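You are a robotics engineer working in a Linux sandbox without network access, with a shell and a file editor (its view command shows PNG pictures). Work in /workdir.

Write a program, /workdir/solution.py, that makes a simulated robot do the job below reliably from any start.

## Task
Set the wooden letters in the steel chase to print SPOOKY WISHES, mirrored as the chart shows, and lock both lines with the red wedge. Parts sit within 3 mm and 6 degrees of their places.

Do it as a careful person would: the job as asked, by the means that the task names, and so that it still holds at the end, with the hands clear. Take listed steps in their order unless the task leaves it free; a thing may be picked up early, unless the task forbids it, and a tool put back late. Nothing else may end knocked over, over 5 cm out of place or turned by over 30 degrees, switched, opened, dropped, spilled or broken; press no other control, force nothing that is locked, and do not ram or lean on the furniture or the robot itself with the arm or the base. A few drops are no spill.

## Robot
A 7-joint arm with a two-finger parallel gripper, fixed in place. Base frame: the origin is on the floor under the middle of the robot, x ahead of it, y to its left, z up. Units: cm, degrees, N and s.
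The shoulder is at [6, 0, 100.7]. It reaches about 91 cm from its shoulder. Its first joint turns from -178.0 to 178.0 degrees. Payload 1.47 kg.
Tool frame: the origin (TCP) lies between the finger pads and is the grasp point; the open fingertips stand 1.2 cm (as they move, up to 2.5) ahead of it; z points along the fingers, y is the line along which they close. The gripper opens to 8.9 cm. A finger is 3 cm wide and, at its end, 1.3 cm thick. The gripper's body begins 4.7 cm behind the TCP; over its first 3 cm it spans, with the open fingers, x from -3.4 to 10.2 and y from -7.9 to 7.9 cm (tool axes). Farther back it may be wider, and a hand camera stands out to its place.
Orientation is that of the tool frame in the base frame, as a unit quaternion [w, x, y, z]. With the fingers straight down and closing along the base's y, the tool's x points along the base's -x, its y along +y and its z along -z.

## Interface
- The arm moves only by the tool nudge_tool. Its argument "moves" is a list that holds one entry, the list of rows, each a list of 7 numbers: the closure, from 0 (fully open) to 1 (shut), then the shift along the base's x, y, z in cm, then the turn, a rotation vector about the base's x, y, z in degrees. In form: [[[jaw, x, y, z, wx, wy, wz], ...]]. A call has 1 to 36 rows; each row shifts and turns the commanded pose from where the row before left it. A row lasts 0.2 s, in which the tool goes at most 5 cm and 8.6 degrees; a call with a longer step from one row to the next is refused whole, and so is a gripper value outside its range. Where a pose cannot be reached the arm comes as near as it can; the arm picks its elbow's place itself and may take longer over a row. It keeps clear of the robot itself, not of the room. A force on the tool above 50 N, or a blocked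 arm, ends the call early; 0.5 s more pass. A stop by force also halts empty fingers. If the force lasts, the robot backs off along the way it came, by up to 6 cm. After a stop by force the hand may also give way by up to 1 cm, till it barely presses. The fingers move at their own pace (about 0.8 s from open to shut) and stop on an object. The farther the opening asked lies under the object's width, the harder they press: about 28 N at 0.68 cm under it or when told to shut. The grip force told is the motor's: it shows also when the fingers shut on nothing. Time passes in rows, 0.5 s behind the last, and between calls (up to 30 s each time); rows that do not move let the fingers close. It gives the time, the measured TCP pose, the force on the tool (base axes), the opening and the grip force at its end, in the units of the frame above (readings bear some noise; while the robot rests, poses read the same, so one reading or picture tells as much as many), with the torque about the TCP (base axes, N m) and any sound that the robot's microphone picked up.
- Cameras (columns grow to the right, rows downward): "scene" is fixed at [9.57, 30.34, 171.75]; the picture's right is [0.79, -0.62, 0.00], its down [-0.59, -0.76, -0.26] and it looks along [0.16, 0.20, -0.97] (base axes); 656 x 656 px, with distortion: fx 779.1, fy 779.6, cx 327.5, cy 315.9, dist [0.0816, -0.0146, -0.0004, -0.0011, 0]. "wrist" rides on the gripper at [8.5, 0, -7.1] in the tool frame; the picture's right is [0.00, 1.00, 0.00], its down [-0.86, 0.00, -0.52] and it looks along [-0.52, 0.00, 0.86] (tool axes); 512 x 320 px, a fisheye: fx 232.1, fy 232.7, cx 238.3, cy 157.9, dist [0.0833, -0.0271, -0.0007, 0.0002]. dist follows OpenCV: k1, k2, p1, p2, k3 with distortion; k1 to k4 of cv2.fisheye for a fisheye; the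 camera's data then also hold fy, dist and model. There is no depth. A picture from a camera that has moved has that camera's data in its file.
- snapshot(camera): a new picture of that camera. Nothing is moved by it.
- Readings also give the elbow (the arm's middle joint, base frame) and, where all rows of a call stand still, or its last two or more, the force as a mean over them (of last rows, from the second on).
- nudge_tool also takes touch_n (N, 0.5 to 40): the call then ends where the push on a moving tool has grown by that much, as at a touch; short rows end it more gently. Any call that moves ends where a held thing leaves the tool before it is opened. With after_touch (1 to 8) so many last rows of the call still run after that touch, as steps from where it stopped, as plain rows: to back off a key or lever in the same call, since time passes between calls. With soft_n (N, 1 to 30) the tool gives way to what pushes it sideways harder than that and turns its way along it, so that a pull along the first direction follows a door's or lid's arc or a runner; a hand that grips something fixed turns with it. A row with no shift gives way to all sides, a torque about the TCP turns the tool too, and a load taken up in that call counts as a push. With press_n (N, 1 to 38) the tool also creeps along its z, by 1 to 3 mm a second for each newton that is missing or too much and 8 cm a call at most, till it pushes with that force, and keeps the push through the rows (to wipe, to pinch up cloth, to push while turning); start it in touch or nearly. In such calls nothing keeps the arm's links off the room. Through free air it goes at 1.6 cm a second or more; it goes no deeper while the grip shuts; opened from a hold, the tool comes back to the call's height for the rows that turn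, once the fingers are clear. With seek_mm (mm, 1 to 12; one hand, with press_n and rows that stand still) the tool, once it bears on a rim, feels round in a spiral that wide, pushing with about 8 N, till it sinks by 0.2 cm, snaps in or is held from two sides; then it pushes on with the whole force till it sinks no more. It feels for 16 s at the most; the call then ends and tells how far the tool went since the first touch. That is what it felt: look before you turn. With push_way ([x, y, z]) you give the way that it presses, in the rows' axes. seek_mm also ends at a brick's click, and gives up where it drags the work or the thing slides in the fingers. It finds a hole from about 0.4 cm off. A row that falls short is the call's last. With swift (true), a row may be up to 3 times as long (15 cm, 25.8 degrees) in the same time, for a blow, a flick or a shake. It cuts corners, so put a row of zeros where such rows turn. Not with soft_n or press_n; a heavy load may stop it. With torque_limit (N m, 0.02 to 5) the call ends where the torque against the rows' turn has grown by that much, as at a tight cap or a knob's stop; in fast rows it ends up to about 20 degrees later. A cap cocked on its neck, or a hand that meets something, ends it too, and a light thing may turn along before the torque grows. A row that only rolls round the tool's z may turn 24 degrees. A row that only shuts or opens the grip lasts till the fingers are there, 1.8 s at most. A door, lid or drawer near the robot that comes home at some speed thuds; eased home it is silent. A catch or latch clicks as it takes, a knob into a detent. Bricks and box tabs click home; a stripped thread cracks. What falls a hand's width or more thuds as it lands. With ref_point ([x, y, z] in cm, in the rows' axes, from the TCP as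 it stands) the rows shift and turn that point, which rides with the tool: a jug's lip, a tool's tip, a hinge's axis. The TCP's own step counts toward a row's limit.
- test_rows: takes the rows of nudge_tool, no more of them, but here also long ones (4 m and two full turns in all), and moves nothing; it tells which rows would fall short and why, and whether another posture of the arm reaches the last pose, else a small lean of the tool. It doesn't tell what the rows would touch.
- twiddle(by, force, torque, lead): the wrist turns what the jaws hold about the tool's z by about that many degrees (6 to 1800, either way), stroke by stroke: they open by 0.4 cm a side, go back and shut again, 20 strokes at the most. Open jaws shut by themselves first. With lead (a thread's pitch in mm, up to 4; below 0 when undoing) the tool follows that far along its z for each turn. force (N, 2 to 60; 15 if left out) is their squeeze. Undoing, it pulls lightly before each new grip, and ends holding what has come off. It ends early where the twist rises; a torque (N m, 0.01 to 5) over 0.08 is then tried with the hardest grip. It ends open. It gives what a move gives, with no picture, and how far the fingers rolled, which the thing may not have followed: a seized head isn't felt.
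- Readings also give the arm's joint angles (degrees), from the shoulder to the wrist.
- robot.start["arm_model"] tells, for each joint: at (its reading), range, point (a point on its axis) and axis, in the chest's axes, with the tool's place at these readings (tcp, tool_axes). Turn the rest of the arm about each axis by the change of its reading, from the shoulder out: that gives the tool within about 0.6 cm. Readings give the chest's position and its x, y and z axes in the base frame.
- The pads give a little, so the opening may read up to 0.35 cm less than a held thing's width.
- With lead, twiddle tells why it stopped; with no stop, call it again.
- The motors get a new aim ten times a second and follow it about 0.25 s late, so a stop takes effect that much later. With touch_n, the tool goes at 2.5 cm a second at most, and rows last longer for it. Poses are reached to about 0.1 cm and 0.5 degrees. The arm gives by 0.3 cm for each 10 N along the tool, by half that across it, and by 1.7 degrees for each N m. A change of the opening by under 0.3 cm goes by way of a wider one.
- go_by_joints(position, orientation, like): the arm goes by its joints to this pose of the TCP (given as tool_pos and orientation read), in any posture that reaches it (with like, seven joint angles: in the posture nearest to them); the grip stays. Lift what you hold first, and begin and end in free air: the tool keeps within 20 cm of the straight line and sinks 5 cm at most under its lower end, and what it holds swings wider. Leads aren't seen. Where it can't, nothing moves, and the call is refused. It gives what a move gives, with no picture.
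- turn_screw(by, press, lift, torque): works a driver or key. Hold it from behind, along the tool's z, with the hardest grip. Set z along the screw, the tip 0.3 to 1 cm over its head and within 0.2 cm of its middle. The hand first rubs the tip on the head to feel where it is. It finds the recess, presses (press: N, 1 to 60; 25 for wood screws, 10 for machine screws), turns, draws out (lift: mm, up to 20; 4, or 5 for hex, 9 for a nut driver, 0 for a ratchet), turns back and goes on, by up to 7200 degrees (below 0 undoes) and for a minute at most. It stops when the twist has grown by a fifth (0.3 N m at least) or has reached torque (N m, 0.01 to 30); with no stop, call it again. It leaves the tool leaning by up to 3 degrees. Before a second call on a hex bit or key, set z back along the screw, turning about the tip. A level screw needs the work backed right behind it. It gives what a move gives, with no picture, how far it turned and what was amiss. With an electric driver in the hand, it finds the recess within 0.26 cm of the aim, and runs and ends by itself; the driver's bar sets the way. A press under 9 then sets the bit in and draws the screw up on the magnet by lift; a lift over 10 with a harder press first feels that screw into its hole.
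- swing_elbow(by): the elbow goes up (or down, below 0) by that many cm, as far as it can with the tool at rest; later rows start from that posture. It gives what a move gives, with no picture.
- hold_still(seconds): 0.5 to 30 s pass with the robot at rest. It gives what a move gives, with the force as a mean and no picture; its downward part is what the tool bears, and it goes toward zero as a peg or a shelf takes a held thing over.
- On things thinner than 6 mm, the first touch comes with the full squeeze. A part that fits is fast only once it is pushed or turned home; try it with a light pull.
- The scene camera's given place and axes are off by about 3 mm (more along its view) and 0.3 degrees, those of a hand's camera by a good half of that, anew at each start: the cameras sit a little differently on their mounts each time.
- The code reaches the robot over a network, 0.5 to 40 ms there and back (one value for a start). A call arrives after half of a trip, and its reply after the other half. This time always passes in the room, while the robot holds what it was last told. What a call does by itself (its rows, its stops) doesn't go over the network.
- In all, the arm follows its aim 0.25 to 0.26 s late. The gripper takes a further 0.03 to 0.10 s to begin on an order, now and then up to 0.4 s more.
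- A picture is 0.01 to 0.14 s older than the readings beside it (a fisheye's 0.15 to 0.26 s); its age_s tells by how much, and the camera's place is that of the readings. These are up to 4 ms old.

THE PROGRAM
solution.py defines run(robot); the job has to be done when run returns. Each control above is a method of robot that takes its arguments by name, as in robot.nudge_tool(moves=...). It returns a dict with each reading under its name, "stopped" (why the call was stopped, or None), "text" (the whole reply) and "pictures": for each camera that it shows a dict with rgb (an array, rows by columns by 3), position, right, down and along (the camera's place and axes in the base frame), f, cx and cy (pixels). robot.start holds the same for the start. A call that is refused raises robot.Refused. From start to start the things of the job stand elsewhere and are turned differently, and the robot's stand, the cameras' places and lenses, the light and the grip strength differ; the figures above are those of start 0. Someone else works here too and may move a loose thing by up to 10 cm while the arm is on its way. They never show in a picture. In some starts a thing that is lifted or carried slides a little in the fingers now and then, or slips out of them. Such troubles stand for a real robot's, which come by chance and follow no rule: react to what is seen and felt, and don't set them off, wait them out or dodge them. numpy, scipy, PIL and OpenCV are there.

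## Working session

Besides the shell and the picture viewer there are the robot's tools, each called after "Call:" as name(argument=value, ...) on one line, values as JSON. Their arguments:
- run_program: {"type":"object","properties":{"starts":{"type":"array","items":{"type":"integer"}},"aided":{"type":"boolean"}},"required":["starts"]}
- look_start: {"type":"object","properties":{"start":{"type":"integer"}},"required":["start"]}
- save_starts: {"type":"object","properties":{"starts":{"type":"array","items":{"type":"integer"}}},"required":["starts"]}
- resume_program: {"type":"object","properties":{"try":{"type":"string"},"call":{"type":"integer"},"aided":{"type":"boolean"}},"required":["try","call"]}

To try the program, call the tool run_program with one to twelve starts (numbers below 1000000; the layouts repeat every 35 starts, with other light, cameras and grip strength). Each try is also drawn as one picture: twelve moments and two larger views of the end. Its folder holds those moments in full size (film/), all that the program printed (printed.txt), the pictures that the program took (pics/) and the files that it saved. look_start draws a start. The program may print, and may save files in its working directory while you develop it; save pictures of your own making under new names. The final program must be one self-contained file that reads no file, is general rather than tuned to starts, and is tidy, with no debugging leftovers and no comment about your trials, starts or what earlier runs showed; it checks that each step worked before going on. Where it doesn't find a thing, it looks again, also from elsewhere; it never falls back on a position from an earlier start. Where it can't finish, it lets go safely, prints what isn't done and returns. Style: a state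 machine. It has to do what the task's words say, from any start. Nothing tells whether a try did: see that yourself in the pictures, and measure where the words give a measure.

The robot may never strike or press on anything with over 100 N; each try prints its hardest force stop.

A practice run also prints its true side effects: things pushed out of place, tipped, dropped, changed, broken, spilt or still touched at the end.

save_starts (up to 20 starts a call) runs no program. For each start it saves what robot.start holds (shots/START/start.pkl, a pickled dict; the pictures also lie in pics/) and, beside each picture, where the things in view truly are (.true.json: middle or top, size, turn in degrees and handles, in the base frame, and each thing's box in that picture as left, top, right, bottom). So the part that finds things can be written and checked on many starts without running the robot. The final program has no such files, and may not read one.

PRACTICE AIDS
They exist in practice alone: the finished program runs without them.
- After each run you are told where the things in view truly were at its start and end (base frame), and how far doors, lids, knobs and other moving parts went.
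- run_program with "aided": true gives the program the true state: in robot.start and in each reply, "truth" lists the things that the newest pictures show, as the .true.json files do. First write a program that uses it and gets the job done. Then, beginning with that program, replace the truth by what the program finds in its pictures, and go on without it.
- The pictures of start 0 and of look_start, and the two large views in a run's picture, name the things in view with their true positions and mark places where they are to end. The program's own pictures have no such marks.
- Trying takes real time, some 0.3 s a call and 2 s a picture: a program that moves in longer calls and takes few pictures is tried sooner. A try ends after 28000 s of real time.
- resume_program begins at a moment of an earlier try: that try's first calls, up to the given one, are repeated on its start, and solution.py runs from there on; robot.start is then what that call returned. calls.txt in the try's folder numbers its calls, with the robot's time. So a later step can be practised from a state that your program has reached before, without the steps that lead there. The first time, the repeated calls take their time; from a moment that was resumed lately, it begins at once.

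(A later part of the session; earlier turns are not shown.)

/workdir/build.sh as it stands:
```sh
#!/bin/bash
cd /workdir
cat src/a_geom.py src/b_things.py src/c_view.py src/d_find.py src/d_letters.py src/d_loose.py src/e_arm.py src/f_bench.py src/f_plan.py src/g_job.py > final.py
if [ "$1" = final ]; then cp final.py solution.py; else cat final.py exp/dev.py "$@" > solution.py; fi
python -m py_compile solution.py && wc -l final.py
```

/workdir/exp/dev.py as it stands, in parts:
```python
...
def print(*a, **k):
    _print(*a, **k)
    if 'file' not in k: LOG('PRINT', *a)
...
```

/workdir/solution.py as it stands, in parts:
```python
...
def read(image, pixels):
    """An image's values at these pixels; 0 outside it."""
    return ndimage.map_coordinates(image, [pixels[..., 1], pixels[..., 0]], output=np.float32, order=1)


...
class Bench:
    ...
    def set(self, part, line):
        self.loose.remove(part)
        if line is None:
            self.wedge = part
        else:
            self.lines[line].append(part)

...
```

```bash
cd /workdir && sed -n 1011,1500p solution.py
```

```text
        self.jaw = float(np.clip(1 - opening / WIDEST, 0, 1))
        self.follow([self.aim])

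    def holds(self):
        """Whether something keeps the fingers from closing as far as they are told."""
        return self.opening > (1 - self.jaw) * WIDEST + 0.3

    @property
    def bent_back(self):
        """Whether the wrist is bent the other way than roll_of counts on."""
        return self.joints[5] < -20

    def elbow_up(self, T):
        """Goes by the joints to a pose high over the bench, in the posture that roll_of counts on."""
        x, y, z, w = Rotation.from_matrix(T[:3, :3]).as_quat().tolist()
        like = [float(bearing_of(wrist_of(T))), -15, 0, 115, 0, 60, float(roll_of(T))]
        self.note(self.robot.go_by_joints(position=T[:3, 3].tolist(), orientation=[w, x, y, z], like=like))
        self.take_over()

    def look(self, empty=True):
        """A view from the hand camera. The first ones with empty fingers tell how the camera really sits."""
        picture = self.robot.snapshot(camera="wrist")["pictures"]["wrist"]
        tool = pose((self.tool + camera_of(picture) @ inv(MOUNT))[:3, 3] / 2, self.tool[:3, :3])
        view = View(picture, tool @ MOUNT, tool, self.opening)
        if empty and len(self.mount_errors) < 12:
            hand, view.hand = view.hand, [(T, solid) for T, solid in view.hand if solid.material != "finger"]
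            seen, share = fit([view], tool, pad_shape(self.opening), (0.3, 0.3, 0.3, 0, 0, 0), axes=tool,
                              reaches=(7, 5, 3, 2))
            view.hand = hand
            if share > 0.55:
                self.mount_errors.append((inv(seen) @ tool)[:3, 3])
        if self.mount_errors:
            view.camera = tool @ pose(np.median(self.mount_errors, 0)) @ MOUNT
        return view


# ---------------------------------------------------------------- what is known of the bench

@dataclass(eq=False)
class Part:
    name: str
    pose: np.ndarray
    trust: float = 0.0
    handled: bool = False
    studied: bool = False  # an S looks much the same after half a turn, so its way up is found with care

    def revise(self, name, T):
        """Takes a new reading, but keeps the way up of an S that has been studied and not moved since."""
        turn = wrap(yaw_of(T) - yaw_of(self.pose))
        self.studied &= name == self.name and abs(wrap(turn, 180)) < 20 and apart(T, self.pose)[0] < 1
        self.name, self.pose = name, T @ spin(Z * 180) if self.studied and abs(turn) > 90 else T

    @property
    def middle(self):
        return carry(self.pose, middle_of(self.name))

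    @property
    def upright(self):
        return tilt_of(self.pose) < 5

    @property
    def on_mat(self):
        return self.upright and self.pose[2, 3] < BENCH_HEIGHT + 0.2


class Bench:
    """Where the fixtures and the parts are, as far as the pictures have shown."""

    def __init__(self):
        self.chase = self.chart = self.holder = None
        self.loose, self.lines, self.wedge = [], ([], []), None
        self.disturbed = False  # since something went wrong, a part may lie on another thing or lean on it

    def fixtures(self):
        return [(T, solid) for T, solids in ((self.chase, CHASE), (self.chart, CHART), (self.holder, HOLDER))
                if T is not None for solid in solids]

    def set_parts(self):
        return self.lines[0] + self.lines[1] + [self.wedge] * (self.wedge is not None)

    def scene(self, *without):
        return self.fixtures() + [(part.pose, solid) for part in self.loose + self.set_parts() if part not in without
                                  for solid in SHAPES[part.name]]

    def local(self, points):
        return carry(inv(self.chase), points)

    def intrusion(self, points):
        """How far these points reach in among the desk's own things; over the low ones there is a little more room."""
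        _, back, height = self.local(points).T
        return max(0.0, np.max(back - BACK - np.interp(height, (10.5, 11.5, 16, 24), (0, 5, 5, 0))))

    def wanted(self):
        """The names of the parts that can go in next, each with its line."""
        letters = {word[len(done)]: line for line, ((_, word), done) in enumerate(zip(LINES, self.lines))
                   if len(done) < len(word)}
        return letters or ({} if self.wedge else {WEDGE: None})

    def missing(self):
        """The names of the parts that are still needed and not known."""
        needed = Counter("".join(word[len(done):] for (_, word), done in zip(LINES, self.lines)))
        needed[WEDGE] = self.wedge is None
        return list((needed - Counter(part.name for part in self.loose)).elements())

    def on_chase(self):
        """The loose parts that lie in the chase or on it."""
        outside = (HALF_LENGTH + WALL, HALF_WIDTH + WALL)
        return [part for part in self.loose if np.all(abs(self.local(part.middle)[:2]) < outside)]

    def line_end(self, line):
        """How far along the chase a line is still free."""
        if not self.lines[line]:
            return HALF_LENGTH
        last = self.lines[line][-1]
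        return self.local(last.pose[:3, 3])[0] - WIDTHS[last.name] / 2

    def slack(self, line):
        """The sum of the gaps in a line."""
        return HALF_LENGTH - sum(WIDTHS[part.name] for part in self.lines[line]) - self.line_end(line)

    def in_line(self, line, along):
        return self.chase @ pose([along, LINES[line][0], BED])

    def shows(self, view, part):
        """Whether a part would lie open and near enough in this view."""
        top = part.middle + Z * 0.8
        offset = view.eye - top
        open_ = view.sample(view.clear(placed(self.chart, CHART)), top + patch((-1, 1), (-1, 1), 0, 1.0))
        return open_.mean() > 0.85 and np.linalg.norm(offset) < 40 and unit(offset)[2] > 0.5

    def sunk(self, name, T):
        """Whether a part in this pose would stand inside a fixture."""
        return Obstacles(self.fixtures()).distance(carry(T, 0.6 * points_of(name) + 0.3 * Z)) < 0

    def on_the_mat(self, view):
        """The letters that a view shows standing on the mat."""
        span, clear = min(32.0, 1.5 * (view.eye[2] - BENCH_HEIGHT)), view.clear(placed(self.chart, CHART))
        for score, letter, T in find_letters(view, clear, np.r_[view.eye[:2], BENCH_HEIGHT], span):
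            if self.local(T[:3, 3])[1] < BACK + 8 and not self.sunk(letter, T):
                yield score, letter, T

    def in_the_chase(self, view):
        """The letters that a view shows standing in the free end of a line."""
        for score, letter, T in find_letters(view, view.clear(), carry(self.chase, Z * BED), HALF_LENGTH + 1):
            x, y, _ = self.local(T[:3, 3])
            if any(abs(y - at) < 0.4 and -HALF_LENGTH < x < self.line_end(line) for line, (at, _) in enumerate(LINES)):
                yield score, letter, T

    def absorb(self, view, keep=None):
        """Brings the loose parts up to date with a view; the one to keep stays even if it doesn't show."""
        self.loose = [part for part in self.loose if part is keep or not self.shows(view, part)
                      or fills(view, part.name, part.pose, self.fixtures()) > 0.3]
        for score, letter, T in [*self.on_the_mat(view), *(self.in_the_chase(view) if self.disturbed else ())]:
            found = Part(letter, T, score - 0.004 * np.linalg.norm(view.eye - T[:3, 3]))
            rivals = [part for part in self.loose if part.upright and np.linalg.norm(part.middle - found.middle) < 1.5]
            if not self.credible(view, found, self.scene(*rivals)):
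                continue
            if not rivals:
                self.loose.append(found)
            elif all(found.trust > min(part.trust, 0.82) for part in rivals):
                rivals[0].revise(found.name, found.pose)
                rivals[0].trust = found.trust
                self.loose = [part for part in self.loose if part not in rivals[1:]]

    def credible(self, view, found, others):
        """Tells a letter that stands where it seems to from one that leans, or lies on its side or on something."""
        if fills(view, found.name, found.pose, others) < 0.65:
            return False
        if not self.disturbed:
            return True
        gap = Obstacles(others).distance(carry(raised(found.pose, 0.3), points_of(found.name)))
        return gap > (0.8 if found.on_mat else -0.25) and stands(view, found.name, found.pose, others)

    def set(self, part, line):
        self.loose.remove(part)
        if line is None:
            self.wedge = part
        else:
            self.lines[line].append(part)

    def unset(self, part):
        """Forgets a part that is not in its place; what was set after it has to come out again."""
        later = [self.wedge] * (self.wedge not in (None, part))
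        for parts in self.lines:
            if part in parts:
                later += parts[parts.index(part) + 1:]
                del parts[parts.index(part):]
        self.loose, self.wedge = [other for other in self.loose + later if other is not part], None

    def covered(self, view):
        """The places of the set letters that should be legible in this view and are not."""
        return [part.middle for part in self.lines[0] + self.lines[1]
                if self.shows(view, part) and np.linalg.norm(part.middle - view.eye) < 28
                and match_letter(view, part.name, part.pose, -0.05)[1] < 0.6]

    def strays(self, views, colour):
        """The spots near the mat where these views show an unknown thing of this colour, or one on the set letters."""
        spots = []
        for view in reversed(views):
            for spot in stray_spots(view, colour, self.scene()) + (self.covered(view) if colour == "wood" else []):
                x, y, _ = self.local(spot)
                if -30 < x < 48 and -10 < y < BACK + 4 and all(np.linalg.norm(spot - other) > 3 for other in spots):
                    spots.append(spot)
        return spots


# ---------------------------------------------------------------- planning

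PITCHES = (0, 10, -10, 20, -20, 30, -30, 45, 60)
STEEP, SLANTING = (22, 8, 35), (-8, -25)  # the tool's pitches for looking down and from the side
DEPTHS = (0.95, 0.55, 1.4)  # of the fingertips under the top of what they grip
RELEASE = 0.6  # how far the fingers open to let go
HOVER = 3.7  # above a place in the chase: clear of the letters that stand in it
SAG = 0.5  # allowance for a carried part that slides down in the fingers
APPROACH = 3.0  # above a grasp


@dataclass
class Grasp:
    tool: np.ndarray  # in the part's frame
    width: float
    cost: float = 0.0

    @property
    def crosswise(self):
        """Whether the fingers close across the letter, so that one stands between it and the letter before."""
        return abs(self.tool[0, 1]) > 0.7


@dataclass
class Plan:
    """One part's way from where it lies to a goal: in the chase, or on the mat for a better grasp."""
    part: Part
    grasp: Grasp
    pick: np.ndarray
    goal: np.ndarray
    line: object = None
    final: bool = False
    opening: float = 0.0

    @property
    def place(self):
        """The tool's pose with the part at its goal."""
        return self.goal @ self.grasp.tool

    def starts_at(self, tool):
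        distance, angle = apart(tool, raised(self.pick, APPROACH))
        return distance < 2.5 and angle < 25


@functools.cache
def grasps_on(name, up, by_corners):
    """The ways to grip a block, or the wedge's handle, from the side that is up: by faces or by corners."""
    corners, up, grasps = SHAPES[name][-1].corners, np.array(up), []
    first, second = [axis * np.ptp(corners, axis=0) for axis in (X, Y, Z) if not axis @ up]
    ways = (first + second, first - second) if by_corners else (first, second)
    for across in [sign * unit(way) for way in ways if name != WEDGE or not way[2] for sign in (1, -1)]:
        frame = pose((corners.min(0) + corners.max(0)) / 2, np.column_stack([np.cross(across, up), across, up]))
        side, half, top = carry(inv(frame), corners).max(0)
        side = 0.5 if by_corners else side
        pad = np.array([(x, 0, finger_tip(2 * half) - back)
                        for x in np.linspace(-PAD, PAD, 30) for back in np.arange(0, 3, 0.1)])
        depths = DEPTHS if up[2] > 0 else (*DEPTHS, 2 * top - 0.6, 2 * top - 0.25)
        for pitch, depth in itertools.product(PITCHES, depths):
            x, _, z = carry(down([0, 0, 0], 0, pitch), pad).T
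            height = top - depth - z.min()
            x = x[abs(z + height) < top]
            flush = (side - 0.1 - x.max(), 0.1 - side - x.min())
            for offset in (*flush, *np.linspace(-1, 1, 5 if up[2] > 0 else 9) - x.mean()):
                held = (x + offset)[abs(x + offset) < side]
                if len(held) > 30:
                    cost = abs(pitch) * (0.02 if pitch > 0 else 0.03) + 100 / len(held) + 0.6 * abs(held.mean())
                    grasps.append(Grasp(frame @ down([offset, 0, height], 0, pitch), 2 * half, cost))
    return grasps


def grasps_of(part, by_corners=False):
    return grasps_on(part.name, tuple(nearest_axis(part.pose[2, :3])), by_corners)


def cheapest(options, extra, accept):
    """The accepted option of least cost; extra(option) adds to its given cost and is worked out on need."""
    queue = [(cost, index, False, option) for index, (cost, option) in enumerate(options) if np.isfinite(cost)]
    heapq.heapify(queue)
    while queue:
        cost, index, complete, option = heapq.heappop(queue)
        if complete and accept(option):
            return option
        if not complete and np.isfinite(cost := cost + extra(option)):
            heapq.heappush(queue, (cost, index, True, option))
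    return None


class Planner:
    """Chooses grasps, goals, viewpoints and routes that the arm reaches and that keep the hand clear."""

    def __init__(self, arm, bench):
        self.arm, self.bench = arm, bench
        self.verdicts, self.failed, self.used = {}, [], []

    def reachable(self, *stops):
        """Asks the robot, once for all poses that are much alike."""
        key = tuple(np.rint(np.array([self.arm.aim, *stops]) * [8, 8, 8, 1 / 3]).ravel())
        if key not in self.verdicts:
            self.verdicts[key] = self.arm.can_reach(list(stops))
        return self.verdicts[key]

    def mistrust(self, T):
        """What it costs that much the same tool pose has gone wrong before."""
        return 2.0 * sum(np.all(np.array(apart(T, other)) < (1.5, 12)) for other in self.failed)

    def intrusion(self, T, opening):
        """How far the hand reaches in among the desk's own things; a wrist that is bent back sticks out beyond it."""
        knuckle = ARM_ROOT + wrist_of(T) + KNUCKLE * self.arm.bent_back * unit(wrist_of(T) * [1, 1, 0])
        return self.bench.intrusion(np.vstack([hand_at(T, opening)[1], knuckle]))

    def crowding(self, obstacles, T, opening, roomy=0.0):
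        """What it costs that the hand stands so near other things; infinite where it would touch one."""
        fingers, body = hand_at(T, opening)
        near = obstacles.clearance(fingers)
        if near < 0.08:
            return np.inf
        far = obstacles.clearance(body)
        if far < 0.3:
            return np.inf
        return 4 * max(0.0, roomy - near) + 2 * max(0.0, 0.8 - far) + 3 * self.intrusion(T, opening)

    def entry(self, name, line, grasp):
        """Where a part so held goes down into the chase, how far the fingers jut out before it, and the room left."""
        if name == WEDGE:
            return self.bench.chase @ WEDGE_PLACE, 0.0, np.inf
        half, end, jut = WIDTHS[name] / 2, self.bench.line_end(line), 0.0
        if self.bench.lines[line]:
            fingers = hand_at(grasp.tool, grasp.width)[0]
            jut = fingers[fingers[:, 2] < TYPE_HIGH, 0].max(initial=half) - half
        room = end - jut - 2 * half + HALF_LENGTH
        return self.bench.in_line(line, end - jut - min(0.35, room / 2) - half), jut, room

    def pick_cost(self, plan, obstacles):
        """What the grasp costs where the part lies, and how far the fingers had best open for it."""
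        width = plan.grasp.width
        if obstacles.clearance(hand_at(plan.pick, width)[0]) < 0.08:
            return np.inf, width
        cost, opening = min((self.crowding(obstacles, plan.pick, width + spare, 0.4) + narrow, width + spare)
                            for spare, narrow in ((1.4, 0.0), (0.7, 0.35)))
        return cost + self.mistrust(plan.pick), opening

    def choose(self, part, options, held=False):
        """The best of these plans for a part; one that is held already only has to get to its goal."""
        scene, picks = self.bench.scene(part), {}
        at_pick, at_goal = Obstacles(scene + placed(part.pose, SHAPES[part.name][:-1])), Obstacles(scene)

        def extra(plan):
            key = plan.pick.tobytes()
            if key not in picks:
                picks[key] = (0.0, plan.grasp.width) if held else self.pick_cost(plan, at_pick)
            cost, plan.opening = picks[key]
            opening = plan.grasp.width + RELEASE * (not (plan.final and plan.grasp.crosswise))
            return cost + self.crowding(at_goal, raised(plan.place, 0.1), opening) if np.isfinite(cost) else cost

        def accept(plan):
            there = [] if held else [raised(plan.pick, APPROACH), plan.pick, raised(plan.pick, APPROACH)]
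            return self.reachable(*there, raised(plan.place, HOVER), plan.place)

        def effort(plan):
            ready = held or plan.starts_at(self.arm.aim)
            return plan.grasp.cost + (0 if held else strain(plan.pick)) + strain(plan.place) + 0.7 * (not ready)

        return cheapest([(cost + effort(plan), plan) for cost, plan in options], extra, accept)

    def into_chase(self, part, line, choosy):
        """A plan that sets an upright part in its place; if choosy, only with a firm grasp and room to spare."""
        options = []
        for grasp in grasps_of(part) if part.upright else []:
            for turn in (0, 180) if part.name in EITHER_WAY else (0,):
                turned = Grasp(spin(Z * turn) @ grasp.tool, grasp.width, grasp.cost)
                goal, jut, room = self.entry(part.name, line, turned)
                delicate = room < 0.8 or grasp.crosswise and grasp.cost > 0.9
                if room > 0.15 and not (choosy and delicate):
                    cost = min(4 * jut, 1.5) + 0.5 * grasp.crosswise + 2 * delicate
                    options.append((cost, Plan(part, turned, part.pose @ grasp.tool, goal, line, True)))
        return self.choose(part, options)

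    def free_spots(self, part, count=3):
        """Roomy places on the mat, within easy reach and not far from the part."""
        spots = carry(self.bench.chase, patch((11, 33), (-4, 9.5), 0, 1.5))
        others, needed = Obstacles(self.bench.scene(part)), 6.0 if part.name == WEDGE else 4.5
        room = np.array([others.distance(spot[None] + Z, needed) for spot in spots])
        stretch = np.linalg.norm((spots - ARM_ROOT)[:, :2], axis=1)
        way = np.linalg.norm(spots - part.middle, axis=1)
        cost = needed - room + 0.3 * np.maximum(abs(stretch - 53) - 7, 0) + 0.02 * way
        cost += sum(2 * (np.linalg.norm(spots - T[:3, 3], axis=1) < 4) for T in self.used)
        cost[room < needed - 2.3] = np.inf
        chosen = []
        while len(chosen) < count and np.isfinite(cost.min()):
            chosen.append((cost.min(), spots[cost.argmin()]))
            cost[np.linalg.norm(spots - chosen[-1][1], axis=1) < 4] = np.inf
        return chosen

    def onto_mat(self, part, held=None, righting=False, by_corners=False):
        """A plan that puts a part down in the open; righting turns it a quarter towards standing upright.

        A block may be let go a little short of that quarter: it sinks onto its face by itself.
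        """
        spots, options = self.free_spots(part), []
        up, shortfalls = nearest_axis(part.pose[2, :3]), (0,) if part.name == WEDGE else (0, 0.27)
        for grasp in [held] if held else grasps_of(part, by_corners):
            across, pick = nearest_axis(grasp.tool[:3, 1]), part.pose @ grasp.tool
            sides = [side for side in (np.cross(across, up), np.cross(up, across)) if side[2] > up[2]]
            for top in [unit(side + short * up) for side in sides for short in shortfalls] if righting else [up]:
                turn = pose(rotation=np.array([np.cross(across, top), across, top]))
                place = lying(part.name, turn, np.zeros(3)) @ grasp.tool
                lowest = min(points[:, 2].min() for points in hand_at(place, grasp.width))
                if lowest < 0.05 or tilt_of(place) < 118:
                    continue
                for (cost, spot), heading in itertools.product(spots, range(90, 271, 45)):
                    goal = level(spot, bearing_of(spot - ARM_ROOT) + heading) @ place @ inv(grasp.tool)
                    swing = abs(wrap(yaw_of(goal @ grasp.tool) - yaw_of(pick)))
                    cost += swing / 400 + abs(heading - 180) / 200 + 2 * max(0.0, 0.3 - lowest)
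                    options.append((cost, Plan(part, grasp, pick, goal)))
        return self.choose(part, options, held is not None)

    def ways_for(self, part):
        """Straight into a chase with nothing loose in it; else upright, or to a better place, on the mat."""
        wanted = self.bench.wanted()
        if part.name in wanted and not self.bench.on_chase():
            yield self.into_chase(part, wanted[part.name], choosy=not part.handled)
        if tilt_of(part.pose) > 45:
            yield self.onto_mat(part, righting=True)
        yield self.onto_mat(part)
        yield self.onto_mat(part, by_corners=True)

    def plan_for(self, part):
        """The first way that keeps the hand off the desk's own things, else the one that comes least near them."""
        risks = []
        for plan in filter(None, self.ways_for(part)):
            risk = self.intrusion(plan.pick, plan.opening)
            if risk < 0.3:
                return plan
            risks.append((risk, plan))
        return min(risks, key=lambda item: item[0])[1] if risks else None

    def push(self, part):
        """The tool's pose behind a letter in the chase, to push it along with shut fingers; or None."""
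        obstacles, options = Obstacles(self.bench.scene(part)), []
        for grasp in grasps_of(part):
            fingers = hand_at(grasp.tool, 0)[0]
            lead = fingers[fingers[:, 2] < TYPE_HIGH, 0].max(initial=-np.inf)
            if np.isfinite(lead):
                T = part.pose @ pose([-WIDTHS[part.name] / 2 - lead - 0.4, 0, 0.1]) @ grasp.tool
                tipping = 2.5 * fingers[:, 2].min()
                options.append((grasp.cost + tipping + strain(T) + apart(T, self.arm.aim)[1] / 100, T))
        ahead = pose(self.bench.chase[:3, 0] * 2)
        return cheapest(options, lambda T: self.crowding(obstacles, T, 0) + self.crowding(obstacles, ahead @ T, 0),
                        lambda T: self.reachable(raised(T, HOVER), T, ahead @ T))

    def viewpoint(self, point, distance, unlike, pitches):
        """A tool pose whose camera has a point in plain sight, from another side than the eyes in unlike; or None."""
        obstacles, options = Obstacles(self.bench.scene()), []
        for turn, pitch in itertools.product(range(0, 360, 30), pitches):
            T = down([0, 0, 0], yaw_of(self.bench.chase) + turn, pitch)
            sight = T[:3, :3] @ unit(Z - 0.4 * X)
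            T[:3, 3] = point - distance * sight - T[:3, :3] @ MOUNT[:3, 3]
            cost = strain(T) + abs(swing_between(self.arm.aim, T)) / 150 + abs(pitch - 22) / 25
            cost += sum(8 * max(0.0, 1 - np.linalg.norm(unit(point - eye) - sight)) for eye in unlike)
            options.append((cost, T))

        def extra(T):
            fingers, body = hand_at(T, self.arm.opening)
            eye = carry(T, MOUNT[:3, 3])
            hidden = cast(placed(self.bench.chart, CHART), eye, point[None])[1][0] < distance
            tight = min(obstacles.clearance(fingers), obstacles.clearance(body)) < 1.5
            return np.inf if hidden or tight or self.intrusion(T, self.arm.opening) > 0.3 else self.mistrust(T)

        return cheapest(options, extra, self.reachable)

    def route(self, goal, part=None, grasp=None):
        """The stops on a short, clear way from where the tool is to the goal, with the part that it holds."""
        start, obstacles = self.arm.aim, Obstacles(self.bench.scene(part))
        load = [] if grasp is None else [carry(inv(grasp.tool), points_of(part.name))]
        along, back = self.bench.chase[:3, :2].T

        def room(T):
            groups = hand_at(T, self.arm.opening) + [carry(T, points) - SAG * Z for points in load]
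            return min(obstacles.clearance(points) for points in groups), self.intrusion(T, self.arm.opening)

        ends, known = [(T, *room(T)) for T in (start, goal)], {}

        def free(T, ease):
            """The hand keeps a cm off everything, or nearly as much as at an end of the way near that end."""
```

```bash
cd /workdir && sed -n 1501,1990p solution.py
```

```text
            near, intrusion = room(T)
            needed, allowed = 1.0, 0.0
            for end, near_there, intrusion_there in ends:
                away = ease * np.dot(apart(T, end), (1, 0.15))
                needed, allowed = min(needed, near_there + away), max(allowed, intrusion_there + min(0, 1 - 2 * away))
            return near > needed - 0.08 and intrusion < allowed + 0.2

        def clear(A, B, ease):
            key = (A.tobytes(), B.tobytes(), ease)
            if key not in known:
                known[key] = all(free(T, ease) for T in leg(A, B, 1.2, 6)[::-1])
            return known[key]

        def exits(T):
            """Steps away from an end of the way: none, off the chart's side, to the bench's edge, or both."""
            aside, ahead = pose(8 * along), pose(-back * max(0.0, self.bench.local(T[:3, 3])[1] + 3))
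            return [T], [aside @ T], [ahead @ T], [aside @ T, ahead @ aside @ T]

        ways = []
        for lift, out, home in itertools.product((0, 1.2, 2.5, 5, 9, 14, 20), exits(start), exits(goal)):
            high = [raised(T, max(start[2, 3], goal[2, 3]) + lift - T[2, 3]) for T in (start, *out, *home[::-1], goal)]
            across = high[len(out):len(out) + 2]
            ways += [[*high, goal], [*out, *across, *home[::-1], goal], [*high[1:-1], goal]]
        ways.sort(key=lambda stops: sum(apart(A, B)[0] for A, B in zip([start] + stops, stops)))
        for ease, stops in itertools.product((0.15, 0.03), ways):
            if all(clear(A, B, ease) for A, B in zip([start] + stops, stops)) and self.reachable(*stops):
                return stops
        raise Trouble("there is no clear way for the hand")


# ---------------------------------------------------------------- the job

# Places in the chase's frame to look at: the usual ones, then those for a part that is still missing.
STATIONS = ((17, 10), (33, 12), (34, -1), (18, -1))
FAR_STATIONS = ((0, 0), (-15, 0), (10, 17), (26, 18), (41, 16), (42, 2), (26, 4), (-24, 8))
MOST_STEPS, MOST_TROUBLES = 700, 30


class Job:
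    """The state machine: each state does one step, checks it and returns the next state."""

    def __init__(self, robot):
        self.robot, self.arm, self.bench = robot, Arm(robot), Bench()
        self.planner = Planner(self.arm, self.bench)
        self.views, self.leads, self.plan, self.line = [], [], None, 0
        self.holding, self.done = False, False
        self.tries = self.surveys = self.searches = self.pushes = self.unwinds = 0

    def run(self):
        state, troubles = self.locate, 0
        for _ in range(MOST_STEPS):
            try:
                state = state()
            except Exception as trouble:  # a failed check, a refused call or a picture that can't be made out
                print(f"{state.__name__}: {trouble}")
                troubles += 1
                state = self.recover if troubles < MOST_TROUBLES else None
            if state is None:
                break
        self.retire()

    # ------------------------------------------------------------ shared steps

    def travel(self, goal):
        load = (self.plan.part, self.plan.grasp) if self.holding else ()
        self.arm.move(*self.planner.route(goal, *load))

    def look(self):
        view = self.arm.look()
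        self.bench.absorb(view, keep=self.plan and self.plan.part)
        self.views = self.views[-11:] + [view]
        return view

    def look_at(self, point, distance, unlike=(), pitches=STEEP + SLANTING):
        """A new view of a point, or None if the hand can't get one."""
        viewpoint = self.planner.viewpoint(point, distance, unlike, pitches)
        if viewpoint is None:
            return None
        self.planner.failed.append(viewpoint)  # till the hand has got there
        self.travel(viewpoint)
        self.planner.failed.pop()
        return self.look()

    def look_down_on(self, part, unlike=()):
        """A steep view of a part from as near as the hand can get one, or None."""
        views = (self.look_at(part.middle, distance, unlike, STEEP) for distance in (15.5, 18, 22))
        return next(filter(None, views), None)

    def rise(self):
        self.arm.move(raised(self.arm.aim, APPROACH), step=0.8)

    def forget(self, part, lead):
        """Gives up what is known of a loose part; the next search begins at the lead."""
        self.bench.loose = [other for other in self.bench.loose if other is not part]
        self.bench.disturbed, self.views, self.searches = True, [], 0
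        self.leads.append(lead)

    def holds_square(self):
        """Whether the fingers stand as far apart as the planned grasp is wide."""
        return abs(self.arm.opening - self.plan.grasp.width) < 0.4

    def assert_held(self):
        if not self.arm.holds() or self.plan.final and not self.holds_square():
            raise Trouble(f"{self.plan.part.name} has slipped")

    def identify(self, colour, spot):
        """Looks at an unknown thing from several sides and notes it if it is one of the missing parts."""
        views = []
        for _ in range(4):
            view = self.look_at(spot, 21, [spot + Z * 21] + [view.eye for view in views])
            views += [view] if view else []
            spots = [other for other in self.bench.strays(views, colour) if np.linalg.norm(other - spot) < 4]
            names = {name for name in self.bench.missing() if colour_of(name) == colour}
            if not spots or not names:
                return
            spot = np.mean(spots, 0)
        likeness, T, name = max(((*find_loose(views, name, spot, self.bench.scene()), name) for name in names),
                                key=lambda result: result[0])
        part = Part(name, T)
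        if likeness > (0.25 if self.searches else 0.35) and (self.bench.disturbed or part.on_mat or name == WEDGE):
            self.bench.loose.append(part)

    # ------------------------------------------------------------ finding things

    def locate(self):
        """Finds the chase and the chart from high above."""
        picture = self.robot.snapshot(camera="scene")["pictures"]["scene"]
        mat = find_mat([View(picture, camera_of(picture))])
        bearings = [bearing_of((self.arm.tool if mat is None else mat)[:3, 3] - ARM_ROOT), 75, 40, 5, -30, -65]
        for count, bearing in enumerate(bearings):
            (self.arm.move if count else self.arm.elbow_up)(outlook(bearing, 28))
            views = [self.arm.look()]
            mat = find_mat(views)
            chase = None if mat is None else find_chase(views, mat)
            for x, y in () if chase is None else ((-1, -5), (-9, -8), (7, -8)):
                self.arm.move(chase @ down([x, y, 25], 270, 25))
                views.append(self.arm.look())
                chart = find_chart(views[-1:], chase)
                if chart is not None and (closer := find_chase(views[-1:], chase)) is not None:
                    self.bench.chase, self.bench.chart = closer, chart
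                    return self.survey
        print("the chase and its chart were not found")
        return None

    def survey(self):
        """Reads the letters on the mat and finds the wedge's holder; a second time, from more places."""
        bench = self.bench
        self.surveys += 1
        for x, y in STATIONS if self.surveys == 1 else FAR_STATIONS + STATIONS:
            self.look_at(carry(bench.chase, [x, y, 1]), 27)
        bench.holder = find_holder(self.views, bench.chase, placed(bench.chart, CHART))
        bench.loose = [part for part in bench.loose if not bench.sunk(part.name, part.pose)]
        return self.choose

    def search(self):
        """Looks for missing parts: where one was lost, at unknown things, then all over the bench."""
        for point in self.leads:
            self.look_at(point, 24)
        self.leads, examined = [], []
        for station in (None, *FAR_STATIONS, *STATIONS):
            if station and self.bench.missing():
                self.look_at(carry(self.bench.chase, [*station, 1]), 25)
            for colour in ("red", "wood"):
                for spot in self.bench.strays(self.views, colour):
                    sought = any(colour_of(name) == colour for name in self.bench.missing())
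                    if sought and all(np.linalg.norm(spot - other) > 2.5 for other in examined):
                        examined.append(spot)
                        self.identify(colour, spot)
        self.searches = self.searches + 1 if self.bench.missing() else 0
        return self.choose

    # ------------------------------------------------------------ fetching a part

    def choose(self):
        """Picks the next part and the way to move it."""
        wanted = self.bench.wanted()
        if not wanted:
            self.done = True
            return None
        if self.bench.holder is None and self.surveys < 2:
            return self.survey
        if self.arm.bent_back and self.unwinds < 2:
            return self.unwind
        if self.bench.missing() and self.searches < 2:
            return self.search
        on_chase = self.bench.on_chase()
        if not on_chase and max(map(self.bench.slack, (0, 1))) > 0.22 and self.pushes < 3:
            return self.close_gap
        parts = on_chase or [part for part in self.bench.loose if part.name in wanted]
        parts.sort(key=lambda part: (part.name != WEDGE, wanted.get(part.name) or 0,
                                     np.linalg.norm(part.middle - self.arm.aim[:3, 3])))
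        neighbours = [other for part in parts for other in self.bench.loose
                      if other is not part and np.linalg.norm(other.middle - part.middle) < 6]
        for part in parts + neighbours:
            self.plan = self.planner.plan_for(part)
            if self.plan:
                self.tries = 0
                return self.study if part.name == "S" and part.upright and not part.studied else self.approach
        if self.bench.missing() and self.searches < 4:
            return self.search
        if on_chase and self.bench.set_parts():
            return self.make_room
        print(f"no way was found to fetch {' or '.join(wanted)}")
        return None

    def make_room(self):
        """Lets the set part come out again that stands nearest to one which is stuck on the chase."""
        stuck = self.bench.on_chase()[0]
        nearest = min(self.bench.set_parts(), key=lambda part: np.linalg.norm(part.middle - stuck.middle))
        self.bench.unset(nearest)
        self.bench.loose.append(nearest)
        return self.choose

    def unwind(self):
        """Takes the wrist back to its usual posture, high over the bench."""
        self.unwinds += 1
        middle = carry(self.bench.chase, [22, 2, 1])
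        high = outlook(bearing_of(middle - ARM_ROOT), 0)
        if self.arm.aim[2, 3] < high[2, 3] - 5:
            self.look_at(middle, 27)
            self.travel(down(high[:3, 3], yaw_of(self.arm.aim)))
        self.arm.elbow_up(high)
        self.planner.verdicts.clear()
        return self.choose

    def study(self):
        """Tells the head of an S from its foot, by their slight difference in steep, close views."""
        part, eyes, lead = self.plan.part, [], 0.0
        poses = [part.pose, part.pose @ spin(Z * 180)]
        while abs(lead) < 0.009 and len(eyes) < 3 and (view := self.look_down_on(part, eyes)):
            poses, scores = zip(*[match_letter(view, "S", T, -0.05) for T in poses])
            if max(scores) < 0.8:
                raise Trouble("S is not where it was seen")
            lead += scores[0] - scores[1]
            eyes.append(view.eye)
        part.name, part.pose, part.studied = "S", poses[int(lead < 0)], True
        self.plan = part in self.bench.loose and self.planner.plan_for(part)
        return self.approach if self.plan else self.choose

    def confirm(self, view, part):
        """Whether a close view shows the part where it is thought to be; corrects its pose and name."""
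        others = self.bench.scene(part)
        if part.name != WEDGE and part.upright:
            score, name, T = read_block(view, part.pose)
            legible = score > 0.8 and stands(view, name, T, others)
            if legible:
                part.revise(name, T)
            return legible
        part.pose = fit([view], part.pose, SHAPES[part.name], (0.3, 0.3, 0, 0, 0, 3), others, part.name)[0]
        return fills(view, part.name, part.pose, others) > 0.6

    def approach(self):
        """Goes over the part and makes sure, from close by, what it is and where; if it is hidden there, from above."""
        part, name = self.plan.part, self.plan.part.name
        self.arm.grip(self.plan.opening)
        self.travel(raised(self.plan.pick, APPROACH))
        hidden = not self.confirm(self.look(), part)
        seen = not hidden or (view := self.look_down_on(part)) and self.confirm(view, part)
        if not seen or part not in self.bench.loose:
            raise Trouble(f"{name} is not where it was seen")
        known = part.name == name and (part.studied or name != "S" or not part.upright)
        self.plan = known and self.planner.plan_for(part)
        if not self.plan:
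            return self.choose
        self.tries += 1
        return self.grasp if hidden or self.plan.starts_at(self.arm.aim) or self.tries > 3 else self.approach

    def grasp(self):
        plan = self.plan
        if abs(self.arm.opening - plan.opening) > 0.25:
            self.arm.grip(plan.opening)
        self.travel(raised(plan.pick, APPROACH))
        if self.arm.feel(plan.pick, 5, 0.35) > 0.3:
            raise Trouble(f"the fingers met something on the way down to {plan.part.name}")
        self.arm.grip(plan.grasp.width - 0.8)
        if not self.holds_square():
            self.arm.grip(plan.opening)
            raise Trouble(f"the fingers did not close on {plan.part.name}")
        self.holding, self.tries = True, 0
        self.arm.move(raised(self.arm.aim, APPROACH), step=1.0, rest=0)
        return self.bring

    def bring(self):
        self.travel(raised(self.plan.place, HOVER))
        self.assert_held()
        return self.insert if self.plan.final else self.set_down

    def put_aside(self):
        """Takes a part that doesn't go in to the mat, for a new grasp."""
        plan = self.planner.onto_mat(self.plan.part, held=self.plan.grasp)
        if plan is None:
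            raise Trouble(f"no place was found to put {self.plan.part.name} down")
        self.plan = plan
        return self.bring

    # ------------------------------------------------------------ setting it

    def refit_chase(self, view):
        """Moves the chase, with what is set in it, to where this view shows it."""
        bench = self.bench
        T, share = fit([view], bench.chase, CHASE, (0.25, 0.25, 0, 0, 0, 0.3),
                       [item for item in bench.scene() if item[1] not in CHASE])
        if share > 0.4:
            for part in bench.set_parts():
                part.pose = T @ inv(bench.chase) @ part.pose
            bench.chase = T

    def walled_in(self):
        """Whether a letter that stopped early is in its line all the same, having slid down in the fingers."""
        arm, rest = self.arm, self.arm.aim
        arm.move(raised(rest, 0.4), step=0.4, rest=0)
        inside = arm.feel(pose(-0.9 * self.bench.chase[:3, 1]) @ arm.aim, 3, 0.1) > 0.4
        arm.move(raised(rest, 0.4), step=0.4, rest=0)
        return inside and arm.feel(rest, 8) < 0.3

    def insert(self):
        """Aims anew at the part's place and lowers it by feel; if it bears on the rim, a little to either side."""
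        plan, part, arm = self.plan, self.plan.part, self.arm
        view = arm.look(empty=False)
        part.pose, self.line = view.tool @ inv(plan.grasp.tool), plan.line or 0
        self.refit_chase(view)
        plan.goal = self.planner.entry(part.name, plan.line, plan.grasp)[0]
        for side in (0, -0.3, 0.3):
            seat = pose(side * self.bench.chase[:3, 1]) @ plan.place
            arm.move(raised(seat, HOVER), step=0.6, rest=0)
            short = arm.feel(raised(seat, 0.1), 8)
            if short < 0.8 and part.name == WEDGE:
                short = arm.feel(raised(arm.aim, seat[2, 3] - arm.aim[2, 3] - 0.9), 20, 0.1) - 0.7
            self.assert_held()
            if short < 0.55 or part.name != WEDGE and self.walled_in():
                return self.release if part.name == WEDGE else self.slide
            arm.move(raised(arm.aim, seat[2, 3] + HOVER - arm.aim[2, 3]), step=0.6)
        self.tries += 1
        return self.put_aside

    def slide(self):
        """Slides a letter up to the one before it; with a finger between the two, away from it."""
        plan, arm, bench = self.plan, self.arm, self.bench
        arm.ease()
        front = bench.local((arm.tool @ inv(plan.grasp.tool))[:3, 3])[0] + WIDTHS[plan.part.name] / 2
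        way = bench.line_end(plan.line) + bench.slack(plan.line) - front + 0.5
        if plan.grasp.crosswise and bench.lines[plan.line]:
            way = -0.4
        arm.feel(pose(bench.chase[:3, 0] * way) @ arm.aim, 4, 0.12)
        return self.release

    def let_go(self):
        """Opens the fingers a little, with no push to the side left, and gives where the part was left."""
        arm = self.arm
        arm.ease()
        left = arm.tool @ inv(self.plan.grasp.tool)
        arm.grip(max(self.plan.grasp.width, arm.opening) + RELEASE)
        self.holding, self.unwinds, self.pushes, self.views = False, 0, 0, []
        self.plan.part.trust, self.plan.part.handled = 0.0, True
        return left

    def set_down(self):
        """Lowers a part onto the mat; unless it then stands upright as planned, it is looked at anew."""
        plan, part = self.plan, self.plan.part
        self.planner.used.append(plan.goal)
        self.arm.move(raised(plan.place, HOVER), step=0.6, rest=0)
        as_planned = self.arm.feel(raised(plan.place, -0.1), 4) < 0.8 and self.holds_square()
        shift = (self.let_go() - plan.goal)[:3, 3] * [1, 1, 0]
        part.pose = laid_flat(part.name, pose(shift) @ plan.goal, Obstacles([]))
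        if not (as_planned and part.upright):
            self.forget(part, part.middle)
        self.rise()
        return self.check if self.tries else self.choose

    def release(self):
        plan, along = self.plan, self.bench.chase[:3, 0]
        shift = (self.let_go() - plan.goal)[:3, 3] @ along
        plan.part.pose = pose(along * shift) @ plan.goal
        self.bench.set(plan.part, plan.line)
        self.rise()
        return self.check

    def seated(self, view, part):
        """Whether this view shows a set part standing square in its place; notes where a letter is in its line."""
        bench = self.bench
        if part.name == WEDGE:
            T, share = fit([view], part.pose, SHAPES[WEDGE], (0.2, 0.2, 0.2, 0, 0, 2), bench.scene(part))
            distance, angle = apart(T, bench.chase @ WEDGE_PLACE)
            return share > 0.5 and distance < 0.4 and angle < 5
        line = int(part in bench.lines[1])
        before = bench.lines[line][:bench.lines[line].index(part)]
        home = HALF_LENGTH - sum(WIDTHS[other.name] for other in before) - WIDTHS[part.name] / 2
        T, score = max((match_letter(view, part.name, T, -0.05) for T in (part.pose, bench.in_line(line, home))),
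                       key=lambda found: found[1])
        along = bench.local(T[:3, 3])[0]
        place = bench.in_line(line, along)
        distance, angle = apart(T, place)
        seen = score > 0.82 and along < home + 0.35 and distance < 0.22 and angle < 8
        seen = seen and stands(view, part.name, place, bench.scene(part))
        if seen:
            part.pose = place
        return seen

    def check(self):
        """Makes sure that the part and its neighbour stand in their places; towards the end, all from two sides."""
        bench = self.bench
        complete = set(bench.wanted()) <= {WEDGE}
        unseen, eyes = Counter(bench.set_parts() * 2 if complete else bench.lines[self.line][-2:]), []
        at_hand = not complete and np.linalg.norm(bench.local(self.arm.aim[:3, 3])[:2]) < HALF_LENGTH + 2
        for pitches in [None] * int(at_hand) + [STEEP] * (4 if complete else 2) + [SLANTING] * 2:
            if unseen:
                point = np.mean([part.middle for part in unseen], 0)
                view = self.look_at(point, 21, eyes, pitches) if pitches else self.arm.look()
                if view:
                    self.refit_chase(view)
                    unseen -= Counter(part for part in unseen if self.seated(view, part))
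                    eyes += [view.eye] if pitches else []
        for part in unseen:
            bench.unset(part)
            self.leads.append(part.middle)
        if unseen:
            raise Trouble(f"not seen in place: {' '.join(part.name for part in unseen)}")
        return self.choose

    def close_gap(self):
        """Pushes a line together with the shut fingers."""
        line = max((0, 1), key=self.bench.slack)
        part, slack, along = self.bench.lines[line][-1], self.bench.slack(line), self.bench.chase[:3, 0]
        self.pushes, self.line = self.pushes + 1, line
        self.arm.grip(0)
        behind = self.planner.push(part)
        if behind is None:
            return self.choose
        self.travel(raised(behind, HOVER))
        if self.arm.feel(behind, 4, 0.35) < 0.3:
            short = self.arm.feel(pose(along * (slack + 1.0)) @ behind, 5, 0.15)
            part.pose = pose(along * np.clip(slack + 0.6 - short, 0, slack)) @ part.pose
            self.arm.move(behind, step=0.5, rest=0)
        self.rise()
        self.arm.grip(5.0)
        return self.check

    # ------------------------------------------------------------ trouble and the end

    def recover(self):
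        """After trouble: goes on with a part that is still held, or lifts the hand and looks for the part anew."""
        bench, arm, plan = self.bench, self.arm, self.plan
        if bench.chase is None:
            return self.locate
        bench.disturbed = True
        self.planner.verdicts.clear()
        if self.holding and arm.holds():
            self.tries += 1
            arm.move(raised(arm.aim, 2), step=0.8)
            if self.tries > 3:
                return self.drop_off
            return self.bring if self.tries < 2 and plan.final and self.holds_square() else self.put_aside
        if plan and plan.part in bench.loose:
            self.forget(plan.part, np.r_[arm.tool[:2, 3], BENCH_HEIGHT + 1] if self.holding else plan.part.middle)
            self.planner.failed += [] if self.holding else [plan.pick]
        self.holding, self.plan, self.views, self.searches = False, None, [], 0
        if arm.aim[2, 3] < BENCH_HEIGHT + 10:
            self.rise()
        return self.choose

    def drop_off(self):
        """Lowers what is held straight down till it rests on something, and lets it go."""
        self.arm.feel(raised(self.arm.aim, BENCH_HEIGHT - self.arm.aim[2, 3]), 4, 0.3)
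        self.forget(self.plan.part, carry(self.let_go(), Z))
        self.rise()
        return self.choose

    def retire(self):
        """Puts down what is held, takes the hand clear and says what is left undone."""
        arm = self.arm
        try:
            if self.holding:
                self.drop_off()
            arm.move(raised(arm.aim, max(0.0, BENCH_HEIGHT + 18 - arm.aim[2, 3])), step=2.0)
        except (Trouble, self.robot.Refused) as trouble:
            print(f"retire: {trouble}")
        if self.done:
            print("SPOOKY WISHES is set and locked.")
        else:
            lines = " / ".join("".join(part.name for part in parts) or "-" for parts in self.bench.lines)
            print(f"Not finished. Set so far: {lines}; the wedge is {'in' if self.bench.wedge else 'not in'}.")


def run(robot):
    Job(robot).run()
```

```bash
cd /workdir && printf '\n\n' >> src/d_loose.py && ./build.sh final && awk 'length>120' solution.py | wc -l; (python -m pyflakes solution.py || true) 2>&1 | head; python - <<'E'
import ast,re,collections
s=open('/workdir/solution.py').read()
t=ast.parse(s)
names=[]
for n in ast.walk(t):
    if isinstance(n,(ast.FunctionDef,ast.ClassDef)): names.append(n.name)
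for n in t.body:
    if isinstance(n,ast.Assign):
        for x in ast.walk(n.targets[0]):
            if isinstance(x,ast.Name): names.append(x.id)
    if isinstance(n,(ast.Import,ast.ImportFrom)):
        names+= [a.asname or a.name for a in n.names]
for k in sorted(set(names)):
    if len(re.findall(r'\b'+k+r'\b',s))<2: print('unused',k)
print('truth' in s, 'open(' in s.replace('open_',''), 'imwrite' in s)
E
grep -n -B3 -A2 'the arm$' solution.py | head -12; cp solution.py solution_final_v1.py; rm -rf src_034; cp -r src src_034; df -h /workdir | tail -1
```

```text
1987 final.py
0
python3.13: No module named pyflakes
False False False
893-    return sight.likeness(T), T
894-
895-
896:# ---------------------------------------------------------------- the arm
897-
898-ARM_ROOT = np.array([6.0, 0.0, 100.7])
/dev/vda        252G  4.0G   78G   5% /
```

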